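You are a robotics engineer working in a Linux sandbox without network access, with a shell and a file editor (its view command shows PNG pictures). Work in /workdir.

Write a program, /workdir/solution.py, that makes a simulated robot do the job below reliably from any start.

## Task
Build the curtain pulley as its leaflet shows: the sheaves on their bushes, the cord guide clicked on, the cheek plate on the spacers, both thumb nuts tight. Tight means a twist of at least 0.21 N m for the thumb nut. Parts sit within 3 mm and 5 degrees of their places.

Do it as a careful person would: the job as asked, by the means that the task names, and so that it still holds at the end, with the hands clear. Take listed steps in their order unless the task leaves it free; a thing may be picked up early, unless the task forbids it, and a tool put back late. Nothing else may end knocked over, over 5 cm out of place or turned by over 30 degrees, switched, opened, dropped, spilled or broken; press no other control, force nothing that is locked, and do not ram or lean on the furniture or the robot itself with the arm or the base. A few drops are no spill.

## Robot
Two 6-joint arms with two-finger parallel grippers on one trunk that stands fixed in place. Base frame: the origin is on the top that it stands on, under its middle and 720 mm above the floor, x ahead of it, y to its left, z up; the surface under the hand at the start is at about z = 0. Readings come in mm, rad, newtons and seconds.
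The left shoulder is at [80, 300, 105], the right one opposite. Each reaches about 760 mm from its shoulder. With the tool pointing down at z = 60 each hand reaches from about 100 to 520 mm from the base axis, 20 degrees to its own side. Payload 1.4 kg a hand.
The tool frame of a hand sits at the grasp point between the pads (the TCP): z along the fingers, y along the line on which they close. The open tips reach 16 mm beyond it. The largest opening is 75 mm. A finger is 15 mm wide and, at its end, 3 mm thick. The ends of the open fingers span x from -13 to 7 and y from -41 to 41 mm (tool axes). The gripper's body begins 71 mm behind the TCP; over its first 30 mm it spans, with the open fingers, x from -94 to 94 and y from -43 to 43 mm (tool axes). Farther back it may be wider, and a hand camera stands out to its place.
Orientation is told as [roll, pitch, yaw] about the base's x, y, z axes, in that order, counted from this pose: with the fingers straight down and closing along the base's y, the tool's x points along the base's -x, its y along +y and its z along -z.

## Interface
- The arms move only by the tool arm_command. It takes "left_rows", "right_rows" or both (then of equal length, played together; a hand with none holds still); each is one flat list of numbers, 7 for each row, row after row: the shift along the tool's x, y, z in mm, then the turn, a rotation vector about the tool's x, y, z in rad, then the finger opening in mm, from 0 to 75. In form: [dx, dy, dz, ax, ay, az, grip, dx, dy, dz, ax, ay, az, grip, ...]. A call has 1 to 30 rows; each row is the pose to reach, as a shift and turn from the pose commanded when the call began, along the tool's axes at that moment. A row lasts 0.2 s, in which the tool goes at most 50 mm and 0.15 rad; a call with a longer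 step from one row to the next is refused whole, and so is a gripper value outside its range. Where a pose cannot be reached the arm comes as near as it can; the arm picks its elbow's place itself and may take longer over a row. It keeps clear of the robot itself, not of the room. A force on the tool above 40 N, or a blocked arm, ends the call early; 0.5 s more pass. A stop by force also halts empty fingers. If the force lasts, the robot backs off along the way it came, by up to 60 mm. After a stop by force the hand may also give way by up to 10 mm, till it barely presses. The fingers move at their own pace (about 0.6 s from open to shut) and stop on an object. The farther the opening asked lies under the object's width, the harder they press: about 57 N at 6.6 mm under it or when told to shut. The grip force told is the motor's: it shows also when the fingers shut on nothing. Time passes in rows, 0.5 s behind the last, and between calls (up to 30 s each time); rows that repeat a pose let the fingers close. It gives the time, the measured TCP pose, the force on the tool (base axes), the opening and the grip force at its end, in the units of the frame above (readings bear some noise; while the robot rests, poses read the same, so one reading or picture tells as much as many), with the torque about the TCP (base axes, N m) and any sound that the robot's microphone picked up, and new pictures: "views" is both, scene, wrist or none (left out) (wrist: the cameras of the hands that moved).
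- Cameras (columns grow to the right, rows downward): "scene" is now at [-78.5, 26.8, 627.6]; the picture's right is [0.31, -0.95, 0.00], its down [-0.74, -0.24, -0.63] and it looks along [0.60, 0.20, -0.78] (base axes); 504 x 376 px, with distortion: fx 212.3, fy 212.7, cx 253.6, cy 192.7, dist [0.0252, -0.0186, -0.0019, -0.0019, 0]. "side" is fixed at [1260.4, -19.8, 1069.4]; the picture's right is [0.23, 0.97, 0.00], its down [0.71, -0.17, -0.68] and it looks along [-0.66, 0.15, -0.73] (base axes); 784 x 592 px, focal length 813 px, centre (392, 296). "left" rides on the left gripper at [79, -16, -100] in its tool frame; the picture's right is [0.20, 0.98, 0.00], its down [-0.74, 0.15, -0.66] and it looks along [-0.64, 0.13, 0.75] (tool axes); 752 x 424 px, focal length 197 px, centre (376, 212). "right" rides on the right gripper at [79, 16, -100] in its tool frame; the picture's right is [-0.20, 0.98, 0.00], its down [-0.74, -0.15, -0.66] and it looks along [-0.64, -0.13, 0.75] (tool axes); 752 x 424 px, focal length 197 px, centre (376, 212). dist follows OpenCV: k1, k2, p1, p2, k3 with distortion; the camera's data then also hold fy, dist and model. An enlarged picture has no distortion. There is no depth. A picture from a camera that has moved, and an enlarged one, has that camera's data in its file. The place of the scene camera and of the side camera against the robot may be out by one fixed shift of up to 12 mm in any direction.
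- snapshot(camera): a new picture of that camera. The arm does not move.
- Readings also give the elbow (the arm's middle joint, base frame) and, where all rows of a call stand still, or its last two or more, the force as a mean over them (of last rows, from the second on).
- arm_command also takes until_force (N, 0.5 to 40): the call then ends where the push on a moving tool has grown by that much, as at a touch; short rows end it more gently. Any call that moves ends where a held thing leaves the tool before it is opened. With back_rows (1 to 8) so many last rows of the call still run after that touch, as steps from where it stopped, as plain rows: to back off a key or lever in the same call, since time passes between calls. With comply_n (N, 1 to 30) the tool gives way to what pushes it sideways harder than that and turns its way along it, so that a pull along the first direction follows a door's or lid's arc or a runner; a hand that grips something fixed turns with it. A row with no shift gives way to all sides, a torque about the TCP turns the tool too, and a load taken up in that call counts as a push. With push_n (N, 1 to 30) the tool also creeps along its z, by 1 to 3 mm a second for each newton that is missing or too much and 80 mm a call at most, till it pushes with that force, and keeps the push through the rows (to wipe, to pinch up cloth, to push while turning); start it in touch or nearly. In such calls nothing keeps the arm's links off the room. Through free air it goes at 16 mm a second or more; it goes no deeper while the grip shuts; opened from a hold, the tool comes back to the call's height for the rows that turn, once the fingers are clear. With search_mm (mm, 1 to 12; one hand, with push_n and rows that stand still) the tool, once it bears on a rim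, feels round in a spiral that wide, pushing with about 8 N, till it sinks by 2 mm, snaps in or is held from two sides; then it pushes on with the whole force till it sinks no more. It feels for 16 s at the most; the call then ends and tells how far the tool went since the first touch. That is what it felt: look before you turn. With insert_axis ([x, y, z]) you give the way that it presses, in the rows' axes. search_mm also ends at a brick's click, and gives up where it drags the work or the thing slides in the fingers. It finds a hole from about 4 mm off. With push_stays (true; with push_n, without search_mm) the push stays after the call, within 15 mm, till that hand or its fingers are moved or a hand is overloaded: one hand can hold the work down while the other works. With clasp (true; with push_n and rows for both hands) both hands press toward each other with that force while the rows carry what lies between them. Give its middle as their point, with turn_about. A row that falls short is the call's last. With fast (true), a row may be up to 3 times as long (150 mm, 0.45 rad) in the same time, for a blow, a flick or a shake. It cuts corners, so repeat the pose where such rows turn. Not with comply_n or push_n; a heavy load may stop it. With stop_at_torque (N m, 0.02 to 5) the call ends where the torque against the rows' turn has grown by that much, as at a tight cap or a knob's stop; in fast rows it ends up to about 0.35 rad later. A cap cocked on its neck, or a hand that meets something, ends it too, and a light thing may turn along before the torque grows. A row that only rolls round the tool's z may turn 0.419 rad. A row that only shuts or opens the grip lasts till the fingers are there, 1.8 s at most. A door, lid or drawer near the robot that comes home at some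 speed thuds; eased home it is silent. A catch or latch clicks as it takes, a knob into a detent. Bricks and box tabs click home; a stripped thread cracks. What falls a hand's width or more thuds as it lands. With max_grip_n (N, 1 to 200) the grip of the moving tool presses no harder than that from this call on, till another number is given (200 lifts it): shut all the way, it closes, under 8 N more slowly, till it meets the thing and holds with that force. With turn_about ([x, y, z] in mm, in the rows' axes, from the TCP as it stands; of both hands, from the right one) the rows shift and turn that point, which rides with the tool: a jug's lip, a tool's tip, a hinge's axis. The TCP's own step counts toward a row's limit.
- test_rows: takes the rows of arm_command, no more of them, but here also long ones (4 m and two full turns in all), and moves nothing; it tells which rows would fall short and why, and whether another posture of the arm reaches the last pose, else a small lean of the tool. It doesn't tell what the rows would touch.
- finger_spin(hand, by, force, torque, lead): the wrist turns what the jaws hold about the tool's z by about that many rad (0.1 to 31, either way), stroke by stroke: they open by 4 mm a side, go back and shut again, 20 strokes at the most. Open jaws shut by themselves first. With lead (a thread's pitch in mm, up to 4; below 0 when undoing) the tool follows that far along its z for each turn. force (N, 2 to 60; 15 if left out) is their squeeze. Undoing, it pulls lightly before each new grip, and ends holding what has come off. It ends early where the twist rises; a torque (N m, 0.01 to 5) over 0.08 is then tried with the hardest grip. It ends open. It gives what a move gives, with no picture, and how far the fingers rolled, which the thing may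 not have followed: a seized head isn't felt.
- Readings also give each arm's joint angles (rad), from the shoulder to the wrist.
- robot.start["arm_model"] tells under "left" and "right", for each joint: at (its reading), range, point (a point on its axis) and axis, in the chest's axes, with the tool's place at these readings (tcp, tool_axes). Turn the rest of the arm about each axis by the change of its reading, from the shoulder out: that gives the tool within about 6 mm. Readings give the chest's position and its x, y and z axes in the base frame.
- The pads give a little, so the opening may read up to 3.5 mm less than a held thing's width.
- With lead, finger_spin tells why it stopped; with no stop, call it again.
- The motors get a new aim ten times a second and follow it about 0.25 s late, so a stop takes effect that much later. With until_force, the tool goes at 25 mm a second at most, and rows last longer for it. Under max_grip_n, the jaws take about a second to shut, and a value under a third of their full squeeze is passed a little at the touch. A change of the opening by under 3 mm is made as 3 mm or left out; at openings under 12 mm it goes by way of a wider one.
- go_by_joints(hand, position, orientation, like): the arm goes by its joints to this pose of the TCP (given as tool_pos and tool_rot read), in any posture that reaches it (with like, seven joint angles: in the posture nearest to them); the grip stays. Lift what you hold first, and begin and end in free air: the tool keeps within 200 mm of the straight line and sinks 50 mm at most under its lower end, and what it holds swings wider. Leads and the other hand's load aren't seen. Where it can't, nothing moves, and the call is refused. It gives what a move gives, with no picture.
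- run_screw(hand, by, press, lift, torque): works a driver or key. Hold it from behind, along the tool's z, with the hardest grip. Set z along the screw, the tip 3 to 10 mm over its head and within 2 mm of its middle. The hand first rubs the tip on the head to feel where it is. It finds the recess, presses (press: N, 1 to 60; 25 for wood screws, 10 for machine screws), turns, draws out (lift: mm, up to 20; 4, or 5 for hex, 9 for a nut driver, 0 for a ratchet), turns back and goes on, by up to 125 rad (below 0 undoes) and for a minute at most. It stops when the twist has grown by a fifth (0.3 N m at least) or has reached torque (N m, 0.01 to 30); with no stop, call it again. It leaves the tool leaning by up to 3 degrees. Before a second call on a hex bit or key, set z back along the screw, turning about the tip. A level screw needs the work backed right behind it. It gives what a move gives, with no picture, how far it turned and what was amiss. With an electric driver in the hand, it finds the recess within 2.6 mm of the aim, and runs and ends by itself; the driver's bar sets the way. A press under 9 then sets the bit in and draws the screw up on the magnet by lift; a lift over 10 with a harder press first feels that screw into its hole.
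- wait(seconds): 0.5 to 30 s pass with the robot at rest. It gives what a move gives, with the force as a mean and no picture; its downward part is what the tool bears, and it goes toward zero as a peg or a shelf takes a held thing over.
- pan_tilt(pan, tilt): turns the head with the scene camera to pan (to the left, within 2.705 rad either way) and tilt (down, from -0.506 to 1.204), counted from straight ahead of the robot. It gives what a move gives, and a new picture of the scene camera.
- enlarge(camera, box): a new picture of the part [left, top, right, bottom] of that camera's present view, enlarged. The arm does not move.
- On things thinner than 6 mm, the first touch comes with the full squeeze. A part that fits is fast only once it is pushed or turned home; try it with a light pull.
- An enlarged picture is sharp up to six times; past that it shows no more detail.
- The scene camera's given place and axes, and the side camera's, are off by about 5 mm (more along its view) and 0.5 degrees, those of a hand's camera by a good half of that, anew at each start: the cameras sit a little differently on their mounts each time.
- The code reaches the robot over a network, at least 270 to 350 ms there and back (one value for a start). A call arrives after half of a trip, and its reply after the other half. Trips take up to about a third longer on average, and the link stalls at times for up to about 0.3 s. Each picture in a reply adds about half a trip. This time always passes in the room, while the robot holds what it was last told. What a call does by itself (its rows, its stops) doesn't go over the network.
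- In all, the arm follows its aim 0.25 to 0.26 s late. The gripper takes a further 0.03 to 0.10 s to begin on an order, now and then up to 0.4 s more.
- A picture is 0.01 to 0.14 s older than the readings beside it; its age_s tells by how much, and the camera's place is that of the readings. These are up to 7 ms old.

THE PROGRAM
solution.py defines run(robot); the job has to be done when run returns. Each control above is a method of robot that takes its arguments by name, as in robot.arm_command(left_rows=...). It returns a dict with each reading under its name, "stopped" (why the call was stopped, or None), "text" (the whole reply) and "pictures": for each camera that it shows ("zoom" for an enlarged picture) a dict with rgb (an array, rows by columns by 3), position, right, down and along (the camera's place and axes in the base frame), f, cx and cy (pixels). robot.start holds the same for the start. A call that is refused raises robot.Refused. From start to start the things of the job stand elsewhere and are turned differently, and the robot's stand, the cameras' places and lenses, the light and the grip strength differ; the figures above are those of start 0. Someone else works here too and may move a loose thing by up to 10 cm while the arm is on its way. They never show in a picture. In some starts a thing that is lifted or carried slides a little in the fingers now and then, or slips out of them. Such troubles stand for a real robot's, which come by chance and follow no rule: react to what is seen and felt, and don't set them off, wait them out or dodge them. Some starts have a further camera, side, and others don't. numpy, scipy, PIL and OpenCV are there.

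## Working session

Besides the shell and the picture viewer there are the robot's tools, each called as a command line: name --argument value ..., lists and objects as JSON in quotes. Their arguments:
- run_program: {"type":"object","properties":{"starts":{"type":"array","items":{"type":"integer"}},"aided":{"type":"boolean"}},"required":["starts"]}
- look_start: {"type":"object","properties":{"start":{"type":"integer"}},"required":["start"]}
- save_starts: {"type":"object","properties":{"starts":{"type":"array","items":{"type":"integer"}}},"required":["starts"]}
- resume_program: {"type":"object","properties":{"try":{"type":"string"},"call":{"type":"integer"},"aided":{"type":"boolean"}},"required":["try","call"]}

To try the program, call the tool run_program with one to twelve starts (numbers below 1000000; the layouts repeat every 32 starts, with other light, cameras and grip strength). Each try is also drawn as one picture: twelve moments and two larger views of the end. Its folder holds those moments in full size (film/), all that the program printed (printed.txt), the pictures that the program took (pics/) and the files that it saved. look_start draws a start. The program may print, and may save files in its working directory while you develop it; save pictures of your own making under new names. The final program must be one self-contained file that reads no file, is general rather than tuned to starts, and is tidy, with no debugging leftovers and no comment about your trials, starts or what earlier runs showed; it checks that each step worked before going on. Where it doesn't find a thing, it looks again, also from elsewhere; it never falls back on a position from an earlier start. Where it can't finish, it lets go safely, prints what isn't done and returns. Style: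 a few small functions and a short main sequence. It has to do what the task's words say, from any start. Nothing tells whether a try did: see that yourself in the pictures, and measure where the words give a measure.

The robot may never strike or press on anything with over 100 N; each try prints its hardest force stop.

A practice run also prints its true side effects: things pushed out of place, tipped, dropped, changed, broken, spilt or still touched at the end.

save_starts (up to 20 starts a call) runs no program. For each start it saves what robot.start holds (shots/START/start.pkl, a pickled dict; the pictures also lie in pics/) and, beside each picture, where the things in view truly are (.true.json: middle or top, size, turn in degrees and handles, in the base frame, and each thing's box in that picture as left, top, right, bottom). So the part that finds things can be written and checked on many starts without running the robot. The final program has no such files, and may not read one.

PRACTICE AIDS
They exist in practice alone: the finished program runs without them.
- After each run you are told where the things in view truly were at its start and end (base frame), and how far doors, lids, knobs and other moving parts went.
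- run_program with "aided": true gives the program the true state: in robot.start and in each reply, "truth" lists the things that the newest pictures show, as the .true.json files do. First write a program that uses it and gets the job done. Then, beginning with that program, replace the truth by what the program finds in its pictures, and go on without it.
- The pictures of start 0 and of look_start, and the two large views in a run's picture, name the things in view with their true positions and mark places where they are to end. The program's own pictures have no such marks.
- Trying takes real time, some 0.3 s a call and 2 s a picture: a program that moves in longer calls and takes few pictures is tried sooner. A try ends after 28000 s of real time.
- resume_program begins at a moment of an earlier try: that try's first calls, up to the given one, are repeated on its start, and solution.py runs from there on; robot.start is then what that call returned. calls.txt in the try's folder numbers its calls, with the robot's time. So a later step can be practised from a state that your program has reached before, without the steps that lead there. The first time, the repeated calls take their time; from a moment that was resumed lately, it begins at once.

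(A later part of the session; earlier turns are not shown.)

```bash
cd /workdir; cat src/i_hands.py src/w_main.py
```

```text
def look_at(arm, kind, T, margin):
    return arm.look(middle_of(kind, T), kind.size[0] * 0.4 + margin + 6)


def close_on(arm, kind, rest, T):
    """Grip a part that is seen at T."""
    if not -6 < arm.grip(0) - rest.width < 12:
        raise Failure(f"the {kind.name} is not in the hand")
    arm.load = (kind, squared(kind, inv(arm.tool()) @ T))


def see_thing(bench, arm, thing, guess):
    """Measure the pose of a loose thing from close by. None if it is not as expected, but is seen round about."""
    kind, middle = thing.kind, middle_of(thing.kind, guess)
    spread = [4, 4, 4, 0.008, 0.008, 0.1 if kind.period or not thing.upright else 0.001]
    angles = (0,) if thing.upright or is_bar(kind) else (0, 0.2, -0.2, 0.4, -0.4)
    guesses = [G for a in angles for G in variants(kind, yawed(a, middle) @ shifted(guess, -middle))]
    view, others = look_at(arm, kind, guess, 14), [arm.hand()] + bench.obstacles(thing)
    T, _ = best_fit(view, kind.shape, guesses, 14, spread, others, level=False)
    T, score = polish(view, kind.shape, [T], spread, others)
    if score > 0.62:
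        return T
    bench.loose.remove(thing)
    bench.misses.append(thing.middle)
    take_in(bench, arm.look(middle, 120), [arm.hand()], 300)
    if kind in bench.missing():
        raise Failure(f"the {kind.name} is not where it was")
    return None


def pick(bench, carry):
    """Look at a thing from close by, grip it and lift it. False if it lies too differently for that carry.

    A stretched arm falls short of its readings, so it looks again from straight above, and comes down by small steps.
    """
    thing, arm, kind, target = carry.thing, carry.arm, carry.thing.kind, carry.start
    stretched = arm.is_stretched(target)
    arm.grip(thing.rest.width + 18)
    bench.travel(arm, backed(target, HOVER))
    for _ in range(3 if stretched else 1):
        T = see_thing(bench, arm, thing, target @ carry.hold)
        if T is None:
            return False
        target = T @ yawed(0 if is_bar(kind) else heading(inv(T) @ target @ carry.hold)) @ inv(carry.hold)
        if norm(turn_of(inv(carry.start) @ target)) > 0.2 or norm(target[:3, 3] - carry.start[:3, 3]) > 35:
            bench.loose[bench.loose.index(thing)] = Thing(kind, thing.rest, T, thing.stance[2, 3])
            return False
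        if not in_range(arm.solve(target), 0):
            raise Failure(f"the {kind.name} is out of this hand's reach")
        arm.move(shifted(target, EZ * 20) if stretched else backed(target, 22), 1.5)
    for step in [shifted(target, EZ * height) for height in range(15, 0, -3)] if stretched else [backed(target, 8)]:
        arm.move(step)
    arm.move(target, 1.0)
    if norm(arm.tool()[:3, 3] - target[:3, 3]) > 6:
        raise Failure(f"the hand does not come to rest at the {kind.name}")
    close_on(arm, kind, thing.rest, T)
    bench.loose.remove(thing)
    arm.move(backed(target, HOVER), 8)
    return True


def see_load(bench, arm):
    """Measure how the part sits in the hand. Returns the view."""
    (kind, hold), (fingers, tool) = arm.load, arm.hand()
    view, others = look_at(arm, kind, tool @ hold, 12), [(fingers, tool)] + bench.obstacles()
    spread = [3, 0.7, 3, 0.01, 0.05, 0.01] if kind is not NUT else [3, 0.7, 3, 0.03, 0.05, 0.05]
    T, _ = refine([view], kind.shape, tool @ hold, spread, others, 2.5, tool[:3, :3])
    T, score = polish(view, kind.shape, [tool @ hold, T], spread, others, tool[:3, :3])
    if score < 0.72:
        guesses = [G for a in np.arange(-0.6, 0.61, 0.1) for G in variants(kind, tool @ pose(axes=turn(EY * a)) @ hold)]
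        slid, _ = best_fit(view, kind.shape, guesses, 12, spread, others, False, keep=5, axes=tool[:3, :3])
        slid, other = polish(view, kind.shape, [slid], spread, others, tool[:3, :3])
        T, score = (slid, other) if other > score + 0.05 else (T, score)
    if score < 0.55 or arm.value("finger_gap") < 10:
        raise Failure(f"the {kind.name} is not seen in the hand")
    arm.load = (kind, inv(tool) @ T)
    return view


def see_seat(bench, arm, seat, views, others):
    """Measure the pose of a seat from where the hand is."""
    views, others = [arm.look(apply(bench.frame, seat.place), 90)] + views, [arm.hand()] + bench.parts() + others
    spread = [4, 4, 4, 0.02, 0.02, 0.02]
    frame, score = refine(views, FRAME, bench.frame, spread, others, 3)
    if score < 0.7:
        guesses = [bench.frame @ yawed(a) for a in np.linspace(-0.2, 0.2, 15)]
        frame, _ = best_fit(views[0], FRAME, guesses, 25, LOOSE, others, False, 4, 5)
        frame, score = refine(views, FRAME, frame, spread, others, 2)
    if score < 0.6:
        raise Failure("the frame is not where it was")
    if norm(frame[:2, 3] - bench.frame[:2, 3]) > 6 or abs(heading(inv(bench.frame) @ frame)) > 0.04:
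        bench.frame = levelled(frame)
    return frame @ pose(seat.place)


def sight(bench, arm, seat):
    """The pose that the held part is to have in its seat, and how far above that it is."""
    view = see_load(bench, arm)
    held = arm.tool() @ arm.load[1]
    place = see_seat(bench, arm, seat, [view], [(seat.kind.shape, held)])
    local = inv(place) @ held
    angle = np.round(heading(local) / np.pi) * np.pi if is_bar(seat.kind) else heading(local)
    return place @ yawed(angle), local[2, 3]


def swayed(arm, goal, height, side=0.0, tilt=0.0, lane=0.0):
    """The tool's pose that holds the part over its goal: shifted and tilted toward one finger, and shifted across that."""
    toward = unit(arm.tool()[:3, 1] * (1, 1, 0))
    across = np.cross(EZ, toward)
    return pose(apply(goal, EZ * height) + toward * side + across * lane, turn(across * tilt) @ goal[:3, :3]) @ inv(arm.load[1])


def line_up(bench, arm, seat, rim):
    """Bring the held part just over its pins. Returns the pose that it is to have in its seat."""
    goal, height = sight(bench, arm, seat)
    for above in (10, 3, 3)[bool(height < rim + 12):]:
        arm.move(swayed(arm, goal, rim + above), 1.0)
        goal, height = sight(bench, arm, seat)
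        if above == 3 and norm((inv(goal) @ arm.tool() @ arm.load[1])[:2, 3]) < 1:
            break
    return goal


def enter(bench, arm, seat):
    """Start the held part on its pins: straight, or else tilted and slid to and fro over them till its bore catches."""
    rim = seat.entry - seat.place[2]
    sweep = [(3, 1), (0, 1), (-3, 1), (-6, 1), (-4, 0), (-3, -1), (0, -1), (3, -1), (6, -1), (4, 0)]
    for lanes in ((0, 2, -2), (1, -1, 3, -3), (0, -2, 2)):
        goal = line_up(bench, arm, seat, rim)
        for lane in (None,) * (seat.kind.shape is not SHEAVE) + lanes:
            if lane is None:
                arm.push(*[swayed(arm, goal, rim + z) for z in (2, -2, -5)], force=(0, 0, 2), pace=0.05)
            else:
                path = [swayed(arm, goal, rim - 1, side, 0.13 * tilt, lane) for side, tilt in sweep]
                arm.push(swayed(arm, goal, rim + 2, 3, 0.13, lane), *path, swayed(arm, goal, rim - 3),
                         force=[0] + [3] * (len(path) + 1), pace=0.4)
            goal, height = sight(bench, arm, seat)
            if height < rim - 3:
                return goal, height
        arm.push(swayed(arm, goal, rim + 6))
    raise Failure(f"the {seat.kind.name} did not go on")


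def has_clicked(bench):
    return any(sound in arm.heard for arm in bench.arms for sound in ("snap", "click"))


def is_down(bench, seat, height, slack):
    """Whether a part at a height over its seat is as far down as pushing gets it. The guide has to have clicked."""
    return height < slack + THREAD * (seat.kind is NUT) and (has_clicked(bench) or seat.kind is not GUIDE)


def turn_over(bench, arm):
    """Lift the guide off its pegs and lay it on its side, so that it is next stood on its other face."""
    arm.push(arm.tool(), pace=0.2)
    arm.move(shifted(arm.tool(), EZ * 45), pace=0.2)
    arm.load = (GUIDE, arm.load[1] @ pose(EZ * GUIDE.size[2], turn(EX * np.pi)))
    put_aside(bench, arm, GUIDE.rests[1:])


def work_down(bench, arm, seat, goal, height):
    """Slide the held part down its pins; where it sticks, rock it under a growing push. Returns whether it stays on.

    The guide looks the same either way up but clicks only one way: if the hardest push brings no click, it is taken off.
    """
    depth, hold, forces = THREAD * (seat.kind is NUT), arm.load[1], [0, 2, 5, 8, 11, 14, 17, 21, 25, 29, 33]
    rocking = [(0, 0)] + [(0, 1), (-1, 1), (-1, 0), (0, -1), (1, -1), (1, 0)] * 2 + [(0, 0)]
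    try:
        while forces:
            before, share = height, np.clip((height - depth) / 5, 0, 1)
            if forces[0]:
                arm.push(*[swayed(arm, goal, height - 3, 6 * share * side, 0.11 * share * tilt) for side, tilt in rocking],
                         force=forces[0], pace=0.5)
            if not forces[0] or (share == 1 and seat.kind.shape is not SHEAVE):
                arm.push(arm.tool(), swayed(arm, goal, depth - 3), pace=0.12, until_force=6)
            elif forces[0] > 15:
                arm.push(arm.tool(), pace=0.3)
            goal, height = sight(bench, arm, seat)
            if is_down(bench, seat, height, 1.0) or norm(turn_of(inv(hold) @ arm.load[1])[:2]) > 0.1:
                break
            if height > before - 2 or not forces[0]:
                forces.pop(0)
    except Failure:
        let_go(arm)
        raise
    if seat.kind is GUIDE and len(forces) < 3 and height < 3 and not has_clicked(bench):
        turn_over(bench, arm)
        return False
    let_go(arm)
    return True


def let_go(arm):
    """Stop pushing, open the fingers and draw back."""
    arm.push(arm.tool(), pace=0.2)
    arm.grip(arm.value("finger_gap") + 10)
    arm.load = None
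    tool = arm.tool()
    arm.push(tool @ pose((0, 0, -18)), backed(tool, HOVER), pace=0.3)


def see_seated(bench, arm, seat):
    """The pose of a seat, and that of the part on its pins or None, as seen from the open hand."""
    kind, T = seat.kind, bench.frame @ pose(seat.place)
    view = look_at(arm, kind, T, 20)
    place = see_seat(bench, arm, seat, [], [(kind.shape, T)])
    heights = np.arange(0, seat.entry - seat.place[2] + 1, 3)
    others = [arm.hand(), (FRAME, place @ inv(pose(seat.place)))] + bench.parts()
    spread = [1, 1, 3, 0.03, 0.03, 0.1 if kind is NUT else 0.005]
    fits = [best_fit(view, kind.shape, variants(kind, place @ pose(EZ * z)), 2.5, spread, others, False, 1.5, 1) for z in heights]
    T, _ = max(fits, key=lambda fit: fit[1] - norm((inv(place) @ fit[0])[:2, 3]) / 25)
    T, score = polish(view, kind.shape, [T], spread, others)
    return place, T if score > 0.6 and norm((inv(place) @ T)[:2, 3]) < 5 else None


def come_over(bench, seat, height):
    """Bring an open hand over a part that is at a height on its pins. Returns the carry by which it would hold it."""
    rest = seat.kind.rests[0]
    carry = plan_seating(bench, Thing(seat.kind, rest, bench.frame @ pose(seat.place), seat.place[2] + height), seat)
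    if carry.arm is None:
        raise Failure(f"there is no room to take the {seat.kind.name} on its pins")
    carry.arm.grip(rest.width + 14)
    bench.travel(carry.arm, backed(carry.start, HOVER + 10))
    return carry


def settle(bench, arm, seat):
    """See that a part is down on its pins; if it is not, take it again and work it down. False if it is not there."""
    place, T = see_seated(bench, arm, seat)
    for _ in range(4):
        if T is None:
            return False
        local = inv(place) @ T
        if is_down(bench, seat, local[2, 3], 1.8) and local[2, 2] > np.cos(0.07):
            return True
        carry = come_over(bench, seat, local[2, 3])
        arm = carry.arm
        place, T = see_seated(bench, arm, seat)
        if T is not None:
            level = pose(T[:3, 3], (carry.start @ carry.hold)[:3, :3])
            T = T @ yawed(0 if is_bar(seat.kind) else heading(inv(T) @ level))
            for height, within in ((22, 1.5), (0, 1.0)):
                arm.move(backed(level @ inv(carry.hold), height), within, pace=0.4)
            close_on(arm, seat.kind, seat.kind.rests[0], T)
            if not work_down(bench, arm, seat, *sight(bench, arm, seat)):
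                return False
            place, T = see_seated(bench, arm, seat)
    raise Failure(f"the {seat.kind.name} does not go down")


def set_down(bench, arm, end, rest):
    """Set the held part down on the top, where the tool at end holds it, to lie in a rest."""
    kind, hold = arm.load
    bench.travel(arm, backed(end, HOVER))
    with contextlib.suppress(Failure):
        see_load(bench, arm)
    low = shifted(end, -EZ * apply(end @ arm.load[1], kind.shape.points)[:, 2].min())
    for height in (8, 0):
        arm.move(backed(low, height), 1.5, pace=0.3)
    if arm.tool()[2, 3] > low[2, 3] + 8:
        raise Failure(f"the {kind.name} does not get down to the top")
    let_go(arm)
    bench.loose.append(Thing(kind, rest, end @ hold))


def put_aside(bench, arm, rests=None):
    """Set the held part down wherever there is room, in the first of some rests that the hand can give it."""
    (kind, hold), near = arm.load, np.array([300, 150 * arm.side, 0])
    for rest in rests or kind.rests:
        spots = free_spots(bench, Thing(kind, rest, pose(near)), near)
        ends = [best_pose(arm, landings(kind, rest, spot, rests is not None) @ inv(hold), bench.obstacles(), rest.width + 10,
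                          lambda T: backed(T, HOVER), arm.load) for spot in spots]
        _, end = cheapest((cost + k / 2, T) for k, (cost, T) in enumerate(ends))
        if end is not None:
            return set_down(bench, arm, end, rest)
    raise Failure(f"there is no room to put the {kind.name} down")


def make_way(bench, end):
    """Slide one end of the leaflet back, by less than it may be out of place, and see how things then stand."""
    arm, start, finish = plan_nudge(bench, end)
    bench.park(*bench.arms)
    arm.grip(0)
    bench.travel(arm, backed(start, HOVER))
    arm.move(start, 3, pace=0.5)
    arm.move(finish, pace=0.15, until_force=15)
    bench.fixtures, bench.made_way = swung(bench, end).fixtures, True
    arm.move(backed(start, 2 * HOVER), pace=0.5)
    bench.park(arm)
    survey(bench)


def fetch(bench, seat):
    """Pick up a part for a seat and return the carry to it. First make room for the hand, or lay the part better, if need be."""
    for _ in range(8):
        things = [thing for thing in bench.loose if thing.kind is seat.kind]
        if not things:
            raise Failure(f"no {seat.kind.name} is to be found")
        carry, rest = plan_fetch(bench, things, seat)
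        end = np.sign(apply(inv(bench.fixtures[LEAFLET]), things[0].middle)[0])
        if carry.cost > 22 and not bench.made_way and plan_fetch(swung(bench, end), things, seat)[0].cost < carry.cost - 4:
            make_way(bench, end)
        elif carry.arm is None:
            bench.misses += [thing.middle for thing in things]
            raise Failure(f"no hand can bring the {seat.kind.name} to its seat")
        elif pick(bench, carry):
            if rest is None:
                return carry
            set_down(bench, carry.arm, carry.end, rest)
    raise Failure(f"the {seat.kind.name} never lies well enough to be brought to its seat")


def put_on(bench, seat):
    """Fetch a part and put it on its pins. Returns the arm that did it."""
    for _ in range(3):
        carry = fetch(bench, seat)
        bench.travel(carry.arm, shifted(carry.end, EZ * (max(seat.entry + 14, 64) - seat.place[2])))
        if work_down(bench, carry.arm, seat, *enter(bench, carry.arm, seat)):
            return carry.arm
    raise Failure(f"the {seat.kind.name} does not click on")


def plan_strokes(bench, seat):
    """The arm, the hold and the headings of the longest clockwise stroke that turns a nut on its stud."""
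    place, obstacles, options = bench.frame @ pose(seat.place), bench.obstacles(), []
    angles = np.arange(2 * np.pi, -2 * np.pi, -0.13)
    for (cost, hold), arm in itertools.product(holds(Thing(NUT, NUT.rests[0], place, seat.place[2]), False)[:11], bench.arms):
        free = [best_pose(arm, [place @ yawed(a) @ inv(hold)], obstacles, 42, lambda T: backed(T, HOVER))[0] < 12 for a in angles]
        for ok, run in itertools.groupby(zip(free, angles), lambda pair: pair[0]):
            stroke = [a for _, a in run][1:-1]
            if ok and len(stroke) > 4:
                options.append((cost + 100 / min(len(stroke), 25), arm, hold, stroke[max(len(stroke) - 25, 0) // 2:][:25]))
    if not options:
        raise Failure("no hand can turn the thumb nut")
    return cheapest(options)[1:]


def twist(arm, path, stride):
    """Turn the held nut along a path, by strides while it runs freely. Returns how far along it got, and the torque."""
    done, torque = 0, 0.0
    while done < len(path) - 1 and torque < TIGHT:
        ahead = path[done + 1:done + 1 + (stride if torque < 0.16 else 1)]
        arm.push(*ahead, force=3, pace=1)
        done, torque = done + len(ahead), arm.value("ft_torque")[2]
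    return done, torque


def tighten(bench, seat):
    """Screw a nut down, stroke by stroke, until it is tight."""
    arm, hold, angles = plan_strokes(bench, seat)
    advance = (angles[0] - angles[-1]) / (2 * np.pi) * PITCH
    arm.grip(42)
    bench.travel(arm, backed(bench.frame @ yawed(angles[0], seat.place + EZ * THREAD) @ inv(hold), HOVER))
    for _ in range(int(THREAD / advance) + 8):
        place, T = see_seated(bench, arm, seat)
        if T is None:
            raise Failure("the thumb nut is not seen on its stud")
        height = (inv(place) @ T)[2, 3]
        path = [place @ yawed(a, EZ * max(height - 1, 0)) @ inv(hold) for a in angles]
        arm.move(path[0], 1.5, pace=0.5)
        arm.grip(0)
        done, torque = twist(arm, path, len(path) if height - advance > 1.7 else 2)
        arm.push(arm.tool(), pace=0.5)
        arm.grip(42)
        if torque >= TIGHT and height - advance < 2.5:
            return arm.move(backed(arm.tool(), HOVER), pace=0.5)
        arm.push(*[shifted(T, EZ * 2) for T in path[done::-1]], pace=1)
    raise Failure("the thumb nut does not come tight")


def withdraw(bench):
    """Lift the hands out from among the things, the empty ones open, and park the arms."""
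    for arm in bench.arms:
        if arm.load and arm.grip(0) < 10:
            arm.load = None
        if arm.tool()[2, 3] < 95:
            if not arm.load:
                arm.grip(max(arm.gap, arm.value("finger_gap") + 10))
            arm.move(backed(arm.tool(), HOVER), pace=0.4)
    bench.park(*bench.arms)


def take_stock(bench):
    """Find out afresh where everything is, and be ready with both hands empty."""
    if LEAFLET not in bench.fixtures:
        rise(bench)
    withdraw(bench)
    shown = survey(bench)
    for arm in bench.arms:
        if arm.load:
            put_aside(bench, arm)
    for arm in bench.arms:
        if arm.doubt:
            tune(bench, arm)
    return shown


def do_step(bench, seat):
    """Seat one part. After any trouble, take stock and go on from how things then are."""
    for arm in bench.arms:
        arm.heard = ""
    for attempt in range(7):
        try:
            there = False
            if attempt or bench.frame is None:
                shown = take_stock(bench)
                there = attempt and seat.kind in bench.missing() and settle(bench, come_over(bench, seat, 10).arm, seat)
                if not there:
                    explore(bench, shown)
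            if not (there or settle(bench, put_on(bench, seat), seat)):
                raise Failure(f"the {seat.kind.name} is not seen on its pins")
            if seat.kind is NUT:
                tighten(bench, seat)
            return bench.seated.append(seat)
        except Failure as trouble:
            print(f"Trouble: {trouble}.")
            for arm in bench.arms:
                arm.troubles.append(arm.angles())
    raise Failure(f"the {seat.kind.name} could not be fitted")


def run(robot):
    bench = Bench(robot)
    try:
        for seat in STEPS:
            do_step(bench, seat)
        print("The pulley is built.")
    except (Failure, robot.Refused) as trouble:
        print(f"Stopped: {trouble}. Not done: {', '.join(seat.kind.name for seat in STEPS if seat not in bench.seated)}.")
    with contextlib.suppress(Failure, robot.Refused):
        for arm in bench.arms:
            if arm.load and arm.grip(0) > 10:
                put_aside(bench, arm)
        if bench.frame is not None:
            withdraw(bench)
```

```bash
cd /workdir; cat src/x_log.py src/x_main2.py dev/mk.sh dev/ts.sh dev/ed.py dev/env.py
```

```text
# ---- development only ----
import pickle, time, os, sys, traceback
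np.set_printoptions(precision=2, suppress=True, linewidth=220)
LOG, FITS, SHOT = [], [], [0]
NAMES = {id(k.shape): k.name for k in (BUSH, RED, SPACER, GUIDE, PLATE, NUT)}; NAMES[id(FRAME)] = 'frame'; NAMES[id(LEAFLET)] = 'leaflet'
TRUE = {'bronze bush':BUSH,'red sheave wheel':RED,'white sheave wheel':WHITE,'spacer sleeve':SPACER,'cord guide':GUIDE,'cheek plate':PLATE,'thumb nut':NUT}
CLOCK = [0]
_print = print
def print(*a): _print(*a, flush=True); say('!!', *a)
TRACE = open('trace.txt', 'w')
def say(*a): _print('%6.1f' % CLOCK[0], *a, flush=True, file=TRACE)
def vec(D): return np.r_[D[:3, 3], np.degrees(turn_of(D))]
def shot(view, shape, T, others, score, tag):
    im = view.rgb[:, :, ::-1].copy(); _, px, _ = view.outline(shape, T, others)
    if im.shape[1] < 376: k = 2; im = cv2.resize(im, None, fx=2, fy=2, interpolation=cv2.INTER_CUBIC)
    else: k = 1
    for u in (px + .5) * k - .5: cv2.circle(im, (int(round(u[0] * 4)), int(round(u[1] * 4))), 2, (0, 255, 0), -1, cv2.LINE_8, 2)
    SHOT[0] += 1; cv2.imwrite('f%03d_%s_%02.0f.jpg' % (SHOT[0], tag.replace(' ', ''), score * 100), im, [1, 88]); return SHOT[0]
DEPTH = [0]
def logged(name):
    f = globals()[name]
    def g(views, shape, T, *a, **k):
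        DEPTH[0] += 1
        try: r = f(views, shape, T, *a, **k)
        finally: DEPTH[0] -= 1
        if DEPTH[0] == 0:
            V = views if isinstance(views, list) else [views]; T0 = T[0] if isinstance(T, list) else T
            others = k.get('others', a[1] if name == 'refine' and len(a) > 1 else a[2] if name == 'best_fit' and len(a) > 2 else ())
            if name == 'polish': others = a[1]
            tag = NAMES.get(id(shape), 'hand')
            if name != 'polish' and tag not in ('hand', 'frame'): return r
            n = [shot(v, shape, r[0], others, r[1], tag) for v in V[:1]]
            say('   fit', tag, n, '%.2f' % r[1], vec(inv(T0) @ r[0]))
        return r
    globals()[name] = g
logged('refine'); logged('best_fit'); logged('polish')
def quiet(name):
    f = globals()[name]
    def g(*a, **k):
        DEPTH[0] += 1
        try: return f(*a, **k)
        finally: DEPTH[0] -= 1
    globals()[name] = g
def traced(name):
    f = globals()[name]
    def g(*a, **k):
        say(name, *[x.name if isinstance(x, (Arm, Kind)) else x.kind.name if isinstance(x, Thing) else (x.kind.name, x.place) if isinstance(x, Seat) else round(x, 2) if isinstance(x, (int, float)) else '' for x in a]); t = time.process_time()
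        r = f(*a, **k)
        if isinstance(r, (float, bool, np.bool_)) or time.process_time() - t > 8: say(' ', name, '->', r if isinstance(r, (float, bool, np.bool_)) else '', 'cpu %.0f' % (time.process_time() - t))
        return r
    globals()[name] = g
_move, _follow, _grip = Arm.move, Arm.follow, Arm.grip
def move(self, T, within=None, **k):
    r = _move(self, T, within, **k); D = self.tool()
    say('   move', T[:3, 3].round(1), 'off', (D[:3, 3] - T[:3, 3]).round(1), np.degrees(turn_of(D[:3, :3] @ T[:3, :3].T)).round(1), 'F', self.value('contact_force'), 'gap', self.value('finger_gap')); return r
def follow(self, *a, **k):
    r = _follow(self, *a, **k); CLOCK[0] = self.reply['clock']
    if r: say('   STOPPED', r[:70])
    LOG.append((self.side, joints(self.side, self.aim), self.angles(), self.value('contact_force'), self.value('ft_torque')))
    if 'push_n' in k: say('   PUSH', self.tool()[:3, 3], self.value('contact_force'), self.reply['text'].split('clock')[0][:400])
    for line in self.reply['text'].split('\n'):
        if any(w in line for w in ('sound', 'heard', 'short')): say('   TEXT', line[:200])
    return r
def grip(self, gap):
    r = _grip(self, gap)
    if gap < 1: say('   grip', r, self.value('gripper_force'))
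    return r
_push = Arm.push
def push(self, *P, **k):
    r = _push(self, *P, **k); D = self.tool(); T = P[-1]
    say('   push', T[:3, 3].round(1), 'off', (D[:3, 3] - T[:3, 3]).round(1), np.degrees(turn_of(D[:3, :3] @ T[:3, :3].T)).round(1), 'F', np.max(k.get('force', 0)), self.value('contact_force'), 'T', self.value('ft_torque')); return r
Arm.move, Arm.follow, Arm.grip, Arm.push = move, follow, grip, push
def true_bench(bench, truth):
    bench.loose = []
    for t in truth:
        T = yawed(np.radians(t['yaw']), np.array(t['centre']) * (1, 1, 0))
        if t['name'] in TRUE:
            k = TRUE[t['name']]; bench.loose.append(Thing(k, k.rests[int(t['tilt'] > 45)], T @ k.rests[int(t['tilt'] > 45)].T, t['foot_top_z'][0]))
        elif t['name'] == 'pulley frame': bench.frame = T @ pose((0, 1, 0))
        elif t['name'] == 'batten rest': bench.fixtures[REST] = T
        elif 'curtain' in t['name']: bench.fixtures[LEAFLET] = T @ pose((0, -96.5, 0))
import io, base64, zlib
class Counted:
    def __init__(s, robot, n=0): s._r, s.n, s.start, s.Refused = robot, n, robot.start, robot.Refused
    def __getattr__(s, name):
        f = getattr(s._r, name)
        def g(*a, **k):
            r = f(*a, **k); s.n += 1
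            if 'clock' in r: CLOCK[0] = r['clock']
            return r
        return g
STATIC = dict(FRAME=FRAME, LEAFLET=LEAFLET, REST=REST, MAST=MAST, BEHIND=BEHIND, **{k.name: k for k in TRUE.values()}, **{'s' + k.name: k.shape for k in TRUE.values()}, **{'seat%d' % i: s for i, s in enumerate(STEPS)}, **{'r%d' % i + k.name: r for k in TRUE.values() for i, r in enumerate(k.rests)})
class Pk(pickle.Pickler):
    def persistent_id(s, o):
        if isinstance(o, Counted): return 'robot'
        if isinstance(o, View): return None
        for n, v in STATIC.items():
            if v is o: return n
def state_of(o): return {k: v for k, v in o.__dict__.items()}
def checkpoint(bench, tag):
    arms = [dict(a.__dict__, heard='', lens=dict(f=a.lens.f, centre=a.lens.centre, size=a.lens.size), reply={k: v for k, v in a.reply.items() if k not in ('pictures', 'truth', 'arm_model')}) for a in bench.arms]
    d = dict({k: v for k, v in bench.__dict__.items() if k not in ('arms', 'loose')}, arms=arms, loose=[t.__dict__ for t in bench.loose], n=bench.robot.n)
    b = io.BytesIO(); Pk(b).dump(d); open('ck_%03d_%s.txt' % (bench.robot.n, tag.replace(' ', '')), 'wb').write(base64.b64encode(zlib.compress(b.getvalue())))
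    say('CHECKPOINT', bench.robot.n, tag)
def restore(robot, text):
    class Un(pickle.Unpickler):
        def persistent_load(s, n): return robot if n == 'robot' else STATIC[n]
    def make(c, d): o = c.__new__(c); o.__dict__.update(d); return o
    d = Un(io.BytesIO(zlib.decompress(base64.b64decode(text)))).load(); robot.n = d.pop('n')
    d['arms'] = [make(Arm, dict(a, lens=make(View, a['lens']))) for a in d['arms']]; d['loose'] = [Thing(t['kind'], t['rest'], t['stance'] @ t['rest'].T, t['stance'][2, 3]) for t in d['loose']]
    for a in d['arms']: a.aim = a.reading(); a.__dict__.setdefault('troubles', [])
    d.setdefault('made_way', False)
    return make(Bench, d)
def tell(arm, *names):
    t = arm.robot.snapshot(camera=arm.name).get('truth', [])
    for x in t:
        if any(n in x['name'] for n in names): say('   TRUTH', x['name'], x['centre'], 'yaw', x['yaw'], 'tilt', x['tilt'], x['foot_top_z'], {k: v for k, v in x.items() if k not in ('name', 'centre', 'yaw', 'tilt', 'foot_top_z', 'box', 'size')})
def outside(robot, place, radius, tag, camera='side'):
    if camera not in robot.start['pictures'] and camera != 'scene': camera = 'scene'
    v = View(robot.snapshot(camera=camera)['pictures'][camera]); c = v.project(np.array(place, float)); h = max(radius * v.f / norm(place - v.camera[:3, 3]), v.size[1] / 12)
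    p = robot.enlarge(camera=camera, box=[int(a) for a in (c[0] - h * 1.33, c[1] - h, c[0] + h * 1.33, c[1] + h)])['pictures']['zoom']
    SHOT[0] += 1; cv2.imwrite('f%03d_out_%s.jpg' % (SHOT[0], tag), p['rgb'][:, :, ::-1])

_sight, _see_seated = sight, see_seated
def sight(bench, arm, seat):
    G, h = _sight(bench, arm, seat); D = inv(G) @ arm.tool() @ arm.load[1]
    say('  sight', D[:3, 3].round(1), 'tilt', np.degrees(turn_of(D)).round(1)); return G, h
def see_seated(bench, arm, seat):
    P, T = _see_seated(bench, arm, seat)
    if T is None: say('  seated NONE'); return P, T
    D = inv(P) @ T; say('  seated', D[:3, 3].round(1), 'tilt', np.degrees(D[:2, 2]).round(1)); return P, T
LIMIT=99; MORE=99; DONE=[0]
for n in ('find_frame','find_leaflet','find_parts','place_leaflet'): quiet(n)
for n in ('tune','pick','enter','work_down','tighten','set_down','explore','survey','put_aside','come_over','turn_over','make_way'): traced(n)
_take_in,_do_step,_run,_tune,_twist,_pick=take_in,do_step,run,tune,twist,pick
def take_in(bench,view,others,*a):
    _take_in(bench,view,others,*a); SHOT[0]+=1; im=view.rgb[:,:,::-1].copy()
    pickle.dump((cv2.imencode('.png',view.rgb)[1],view.f,view.centre,view.camera),open('view%03d.pkl'%SHOT[0],'wb'))
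    for sh,T in bench.obstacles():
        for u in view.outline(sh,T)[1]: cv2.circle(im,(int(u[0]),int(u[1])),1,(0,255,0),-1)
    cv2.imwrite('f%03d_survey.jpg'%SHOT[0],im)
    say('found',[(t.kind.name.split()[-1][:3],[r is t.rest for r in t.kind.rests].index(True),*map(int,t.middle)) for t in bench.loose],'frame',bench.frame[:2,3],'leaflet',apply(bench.fixtures[LEAFLET],(0,96.5,0))[:2],'%.1f'%np.degrees(heading(bench.fixtures[LEAFLET])),'MISSING',[k.name for k in bench.missing()])
def tune(bench,arm): _tune(bench,arm); say('errors',arm.errors*np.repeat([100,100,1,100,1,100],3), vec(inv(arm.told_mount)@arm.mount))
def twist(*a):
    r=_twist(*a); say('  twisted',r[0],'%.2f'%r[1]); return r
def pick(bench,c): say('plan %s %.0f t%.0f'%(c.arm.name[0],c.cost,np.degrees(np.arccos(-c.start[2,2])))); return _pick(bench,c)
def do_step(bench,seat):
    if seat in bench.seated: return
    DONE[0]+=1
    if len(bench.seated)>=LIMIT or DONE[0]>MORE: raise Failure("limit")
    if bench.frame is not None: checkpoint(bench,seat.kind.name)
    _do_step(bench,seat)
def run(robot):
    global Bench
    robot=Counted(robot)
    if CK:
        def far(ck):
            b=restore(robot,ck); s=robot.start
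            if 'clock' in s: return min(abs(a.reply['clock']-s['clock']) for a in b.arms)
            return min(norm((a.reading()@a.told_mount)[:3,3]-s['pictures']['zoom']['position']) for a in b.arms)
        say('restored',[round(far(c),1) for c in CK]); b=restore(robot,min(CK,key=far)); Bench=lambda r:b
    try: _run(robot)
    except Exception: print(traceback.format_exc()[-1500:])
    say('END',robot.n)
#!/bin/bash
# dev/mk.sh MAIN [CHECKPOINT_FILES] : all modules + logging + a dev main ; dev/mk.sh : the final program
cd /workdir; M=$(ls src/[a-w]_*.py)
if [ -n "$1" ]; then cat $M src/x_log.py src/$1.py > solution.py; shift; echo "CK=[]" >> solution.py; for f in "$@"; do echo "CK.append('$(cat $f)')" >> solution.py; done; else cat $M > solution.py; fi
python3 -m py_compile solution.py && wc -l solution.py; rm -rf __pycache__
#!/usr/bin/env python3
# very compact trace: dev/ts.sh RUNDIR...   (one line per step)
import sys,re,glob
def nums(l): return [float(x) for x in re.findall(r'-?\d+\.?\d*',l)]
for d in sys.argv[1:] or [sorted(glob.glob('/workdir/runs/*/'))[-1]]:
    out=d.rstrip('/').split('/')[-1]+':'; low=[]
    for l in open(d+'/trace.txt'):
        w=l.split(); 
        if len(w)<2: continue
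        k=w[1]; r=l.split(None,2)[2].strip() if len(w)>2 else ''
        if k=='CHECKPOINT': out+=' |%s%s'%(w[2],w[3][:3] if w[3] not in('cord','cheek','thumb') else w[4][:3])
        elif k=='plan': out+=' %s%s%s'%(w[2],w[3],w[4] if w[4]!='t0' else '')
        elif k=='sight': out+=' %.0f'%nums(r)[2]
        elif k=='seated': out+=' S%s'%('NONE' if 'NONE' in r else '%.1f'%nums(r)[2])
        elif k=='twisted': out+='' if float(w[3])<.16 else '(T%s)'%w[3]
        elif k=='work_down': out+=' W' if '->' not in l else ''
        elif k in('set_down','put_aside','come_over','survey') and '->' not in l: out+=' <%s>'%k
        elif k=='found': out+=' MISS'+l.split('MISSING')[1].strip() if '[]' not in l else ''
        elif k=='!!': out+=' !!'+r[:110]
        elif k=='STOPPED' and 'changed by as' not in l: out+=' STOP('+r[-45:]+')'
        elif k=='TEXT': out+=' {'+r[:30]+'}'
        elif k=='END': out+=' END'+r
        elif k=='fit' and nums(r.split(']')[1])[0]<.68 and '|' in out: out+=' ?%s%s:%.2f'%(w[2][:3],re.findall(r'\d+',r)[0],nums(r.split(']')[1])[0])
    print(out)
def sub(f,a,b,n=1):
    s=open(f).read(); assert s.count(a)>=1,(f,a); assert n!=1 or s.count(a)==1,(f,a,s.count(a)); open(f,'w').write(s.replace(a,b))
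def cut(f,a,b,new):
    s=open(f).read(); i=s.index(a); j=s.index(b,i) if b else len(s); open(f,'w').write(s[:i]+new+s[j:])
A,B,C,D,E,F,G,H,I,W,X,M=['/workdir/src/'+n+'.py' for n in 'a_base b_kin c_vision d_things e_find f_arm g_plan h_work i_hands w_main x_log x_main2'.split()]
import pickle, sys, glob, json, os
for _f in sorted(glob.glob('/workdir/src/[a-w]_*.py')): exec(compile(open(_f).read(),_f,'exec'))
np.set_printoptions(precision=3,suppress=True,linewidth=160)
def readT(s,h): return pose(s[h+'_tool_pos'],Rotation.from_euler('xyz',s[h+'_tool_rot']).as_matrix()@DOWN)
from sheet import sheet
def draw(v,items,others=(),k=1,crop=None):
    im=cv2.resize(v.rgb[:,:,::-1].copy(),None,fx=k,fy=k,interpolation=cv2.INTER_CUBIC); allp=[]
    for sh,T in items:
        _,px,_=v.outline(sh,T,others); allp.append(px)
        for u in px: cv2.circle(im,(int(round(((u[0]+.5)*k-.5)*4)),int(round(((u[1]+.5)*k-.5)*4))),2,(0,255,0),-1,cv2.LINE_8,2)
    if crop:
        p=np.vstack(allp)*k
        if len(p):
            c=((p.min(0)+p.max(0))/2).astype(int); h=int(max(p.max(0)-p.min(0))/2*crop)+5
            im=cv2.copyMakeBorder(im,h,h,h,h,0)[c[1]:c[1]+2*h,c[0]:c[0]+2*h]
    return im
TRUE = {'bronze bush':BUSH,'red sheave wheel':RED,'white sheave wheel':WHITE,'spacer sleeve':SPACER,'cord guide':GUIDE,'cheek plate':PLATE,'thumb nut':NUT}
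_s=open('/workdir/src/x_log.py').read(); exec(_s[_s.index('def true_bench'):_s.index('import io, base64')])
class Fake:
    def __init__(s,i):
        from load import start
        s.start=start(i)
def bench_of(i):
    from load import truth
    b=Bench(Fake(i)); true_bench(b,truth(i)); return b
def load_ck(f):
    g=globals(); cwd=os.getcwd(); g['CLOCK']=[0]
    if 'restore' not in g: exec(_s[_s.index('import io, base64'):_s.index('def tell')],g)
    class R: pass
    return restore(R(),open(f).read())
def pic(f):
    j=json.load(open(f.replace('.png','.json'))); j={k:np.array(v) if isinstance(v,list) else v for k,v in j.items()}
    return dict(j,rgb=cv2.imread(f)[:,:,::-1].copy())
```

```bash
cd /workdir; cat runs/067_start265/printed.txt | head; cat runs/067_start265/solution.py | head -30; ls runs/066_start265 | head -30; dev/ts.sh runs/066_start265 | cut -c1-2500
```

```text
clock: 750.4
left_tool_pos: [-50.5, 636.2, 350.6]
left_tool_rot: [-0.007, -0.745, 1.897]
left_contact_force: [1.0, -0.3, -1.1]
left_ft_torque: [-0.01, 0.03, -0.02]
left_finger_gap: 26.3
left_gripper_force: 0.2
left_joint angles: [-1.89, 0.145, 0.0, 0.808, 1.443, 1.569, 0.005]
left_elbow: [41.9, 354.9, 365.9]
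right_tool_pos: [299.4, 50.3, 225.8]
import cv2
def run(robot):
    print(robot.start['text'][:1500])
    for cam in ('scene', 'right', 'side'):
        try: cv2.imwrite('n_%s.png' % cam, robot.snapshot(camera=cam)['pictures'][cam]['rgb'][:, :, ::-1])
        except Exception as e: print(cam, e)
    cv2.imwrite('n_scene2.png', robot.pan_tilt(pan=-0.5, tilt=0.9)['pictures']['scene']['rgb'][:, :, ::-1])
calls.txt
ck_127_bush.txt
ck_160_redsheave.txt
ck_231_whitesheave.txt
ck_290_spacer.txt
ck_329_spacer.txt
ck_514_cordguide.txt
ck_693_cheekplate.txt
ck_754_thumbnut.txt
ck_938_thumbnut.txt
f001_survey.jpg
f002_hand_84.jpg
f003_frame_39.jpg
f004_frame_92.jpg
f005_hand_81.jpg
f006_frame_92.jpg
f007_frame_93.jpg
f008_frame_92.jpg
f009_frame_94.jpg
f010_frame_93.jpg
f011_frame_92.jpg
f012_frame_93.jpg
f013_frame_92.jpg
f014_frame_92.jpg
f015_frame_92.jpg
f016_frame_94.jpg
f017_frame_92.jpg
f018_frame_92.jpg
f019_frame_94.jpg
f020_frame_92.jpg
066_start265: <survey> MISS['spacer'] MISS['spacer'] MISS['spacer'] l1t10 l1t10 59 41 35 25 W 1 0 S-0.4 |127bus l2t10 59 42 35 25 W -0 S-0.5 |160red l8 58 32 24 21 20 20 22 24 17 W 16 13 11 9 6 3 1 0 S0.3 |231whi l4t10 56 31 23 24 17 W 16 14 13 11 8 6 3 2 1 S0.7 |290spa l2t10 66 59 54 53 40 W 32 0 S0.6 |329spa <survey> l33t66 <set_down> ?spa175:0.52 ?spa176:0.58 r2t10 STOP(hand): the force on the tool passed its limit) !!Trouble: the right arm was stopped: stopped in row 9 (right hand): the force on the tool passed its limit at 9 <survey> MISS['spacer'] <come_over> ?spa179:0.36 SNONE l2 STOP(nd): the arm was blocked (forearm on somethin) !!Trouble: the left arm was stopped: stopped in row 4 (left hand): the arm was blocked (forearm on something out <survey> r3t10 69 61 53 40 W 31 8 0 S0.8 |514gui l1 <set_down> l1 58 23 17 18 7 W -0 -0 -0 -0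 -0 -0 0 0 -0 -0 0 <put_aside> <set_down> r2 <set_down> l1 60 24 17 16 7 W 2 1 1 1 1 1 {heard: snap} -0 S-1.1 |693pla l16t37 <set_down> ?che265:0.57 ?che266:0.52 l1 43 37 30 18 W -0 S-0.0 |754nut l4t10 34 30 23 8 W 8 S8.7 S8.5 S7.6 S7.1 S6.3 S6.5 S4.8 S4.8 S2.6 S1.6 S2.7 S1.4 S-0.2 S-0.7(T0.44) |938nut l5 35 29 23 21 12 W 8 S8.7 S8.7 S7.6 S7.2 S6.2 S5.8 S5.2 S4.9 S3.9 S3.4 S2.8 S1.9 S2.0 S0.9(T0.48) !!The pulley is built. END1112
```

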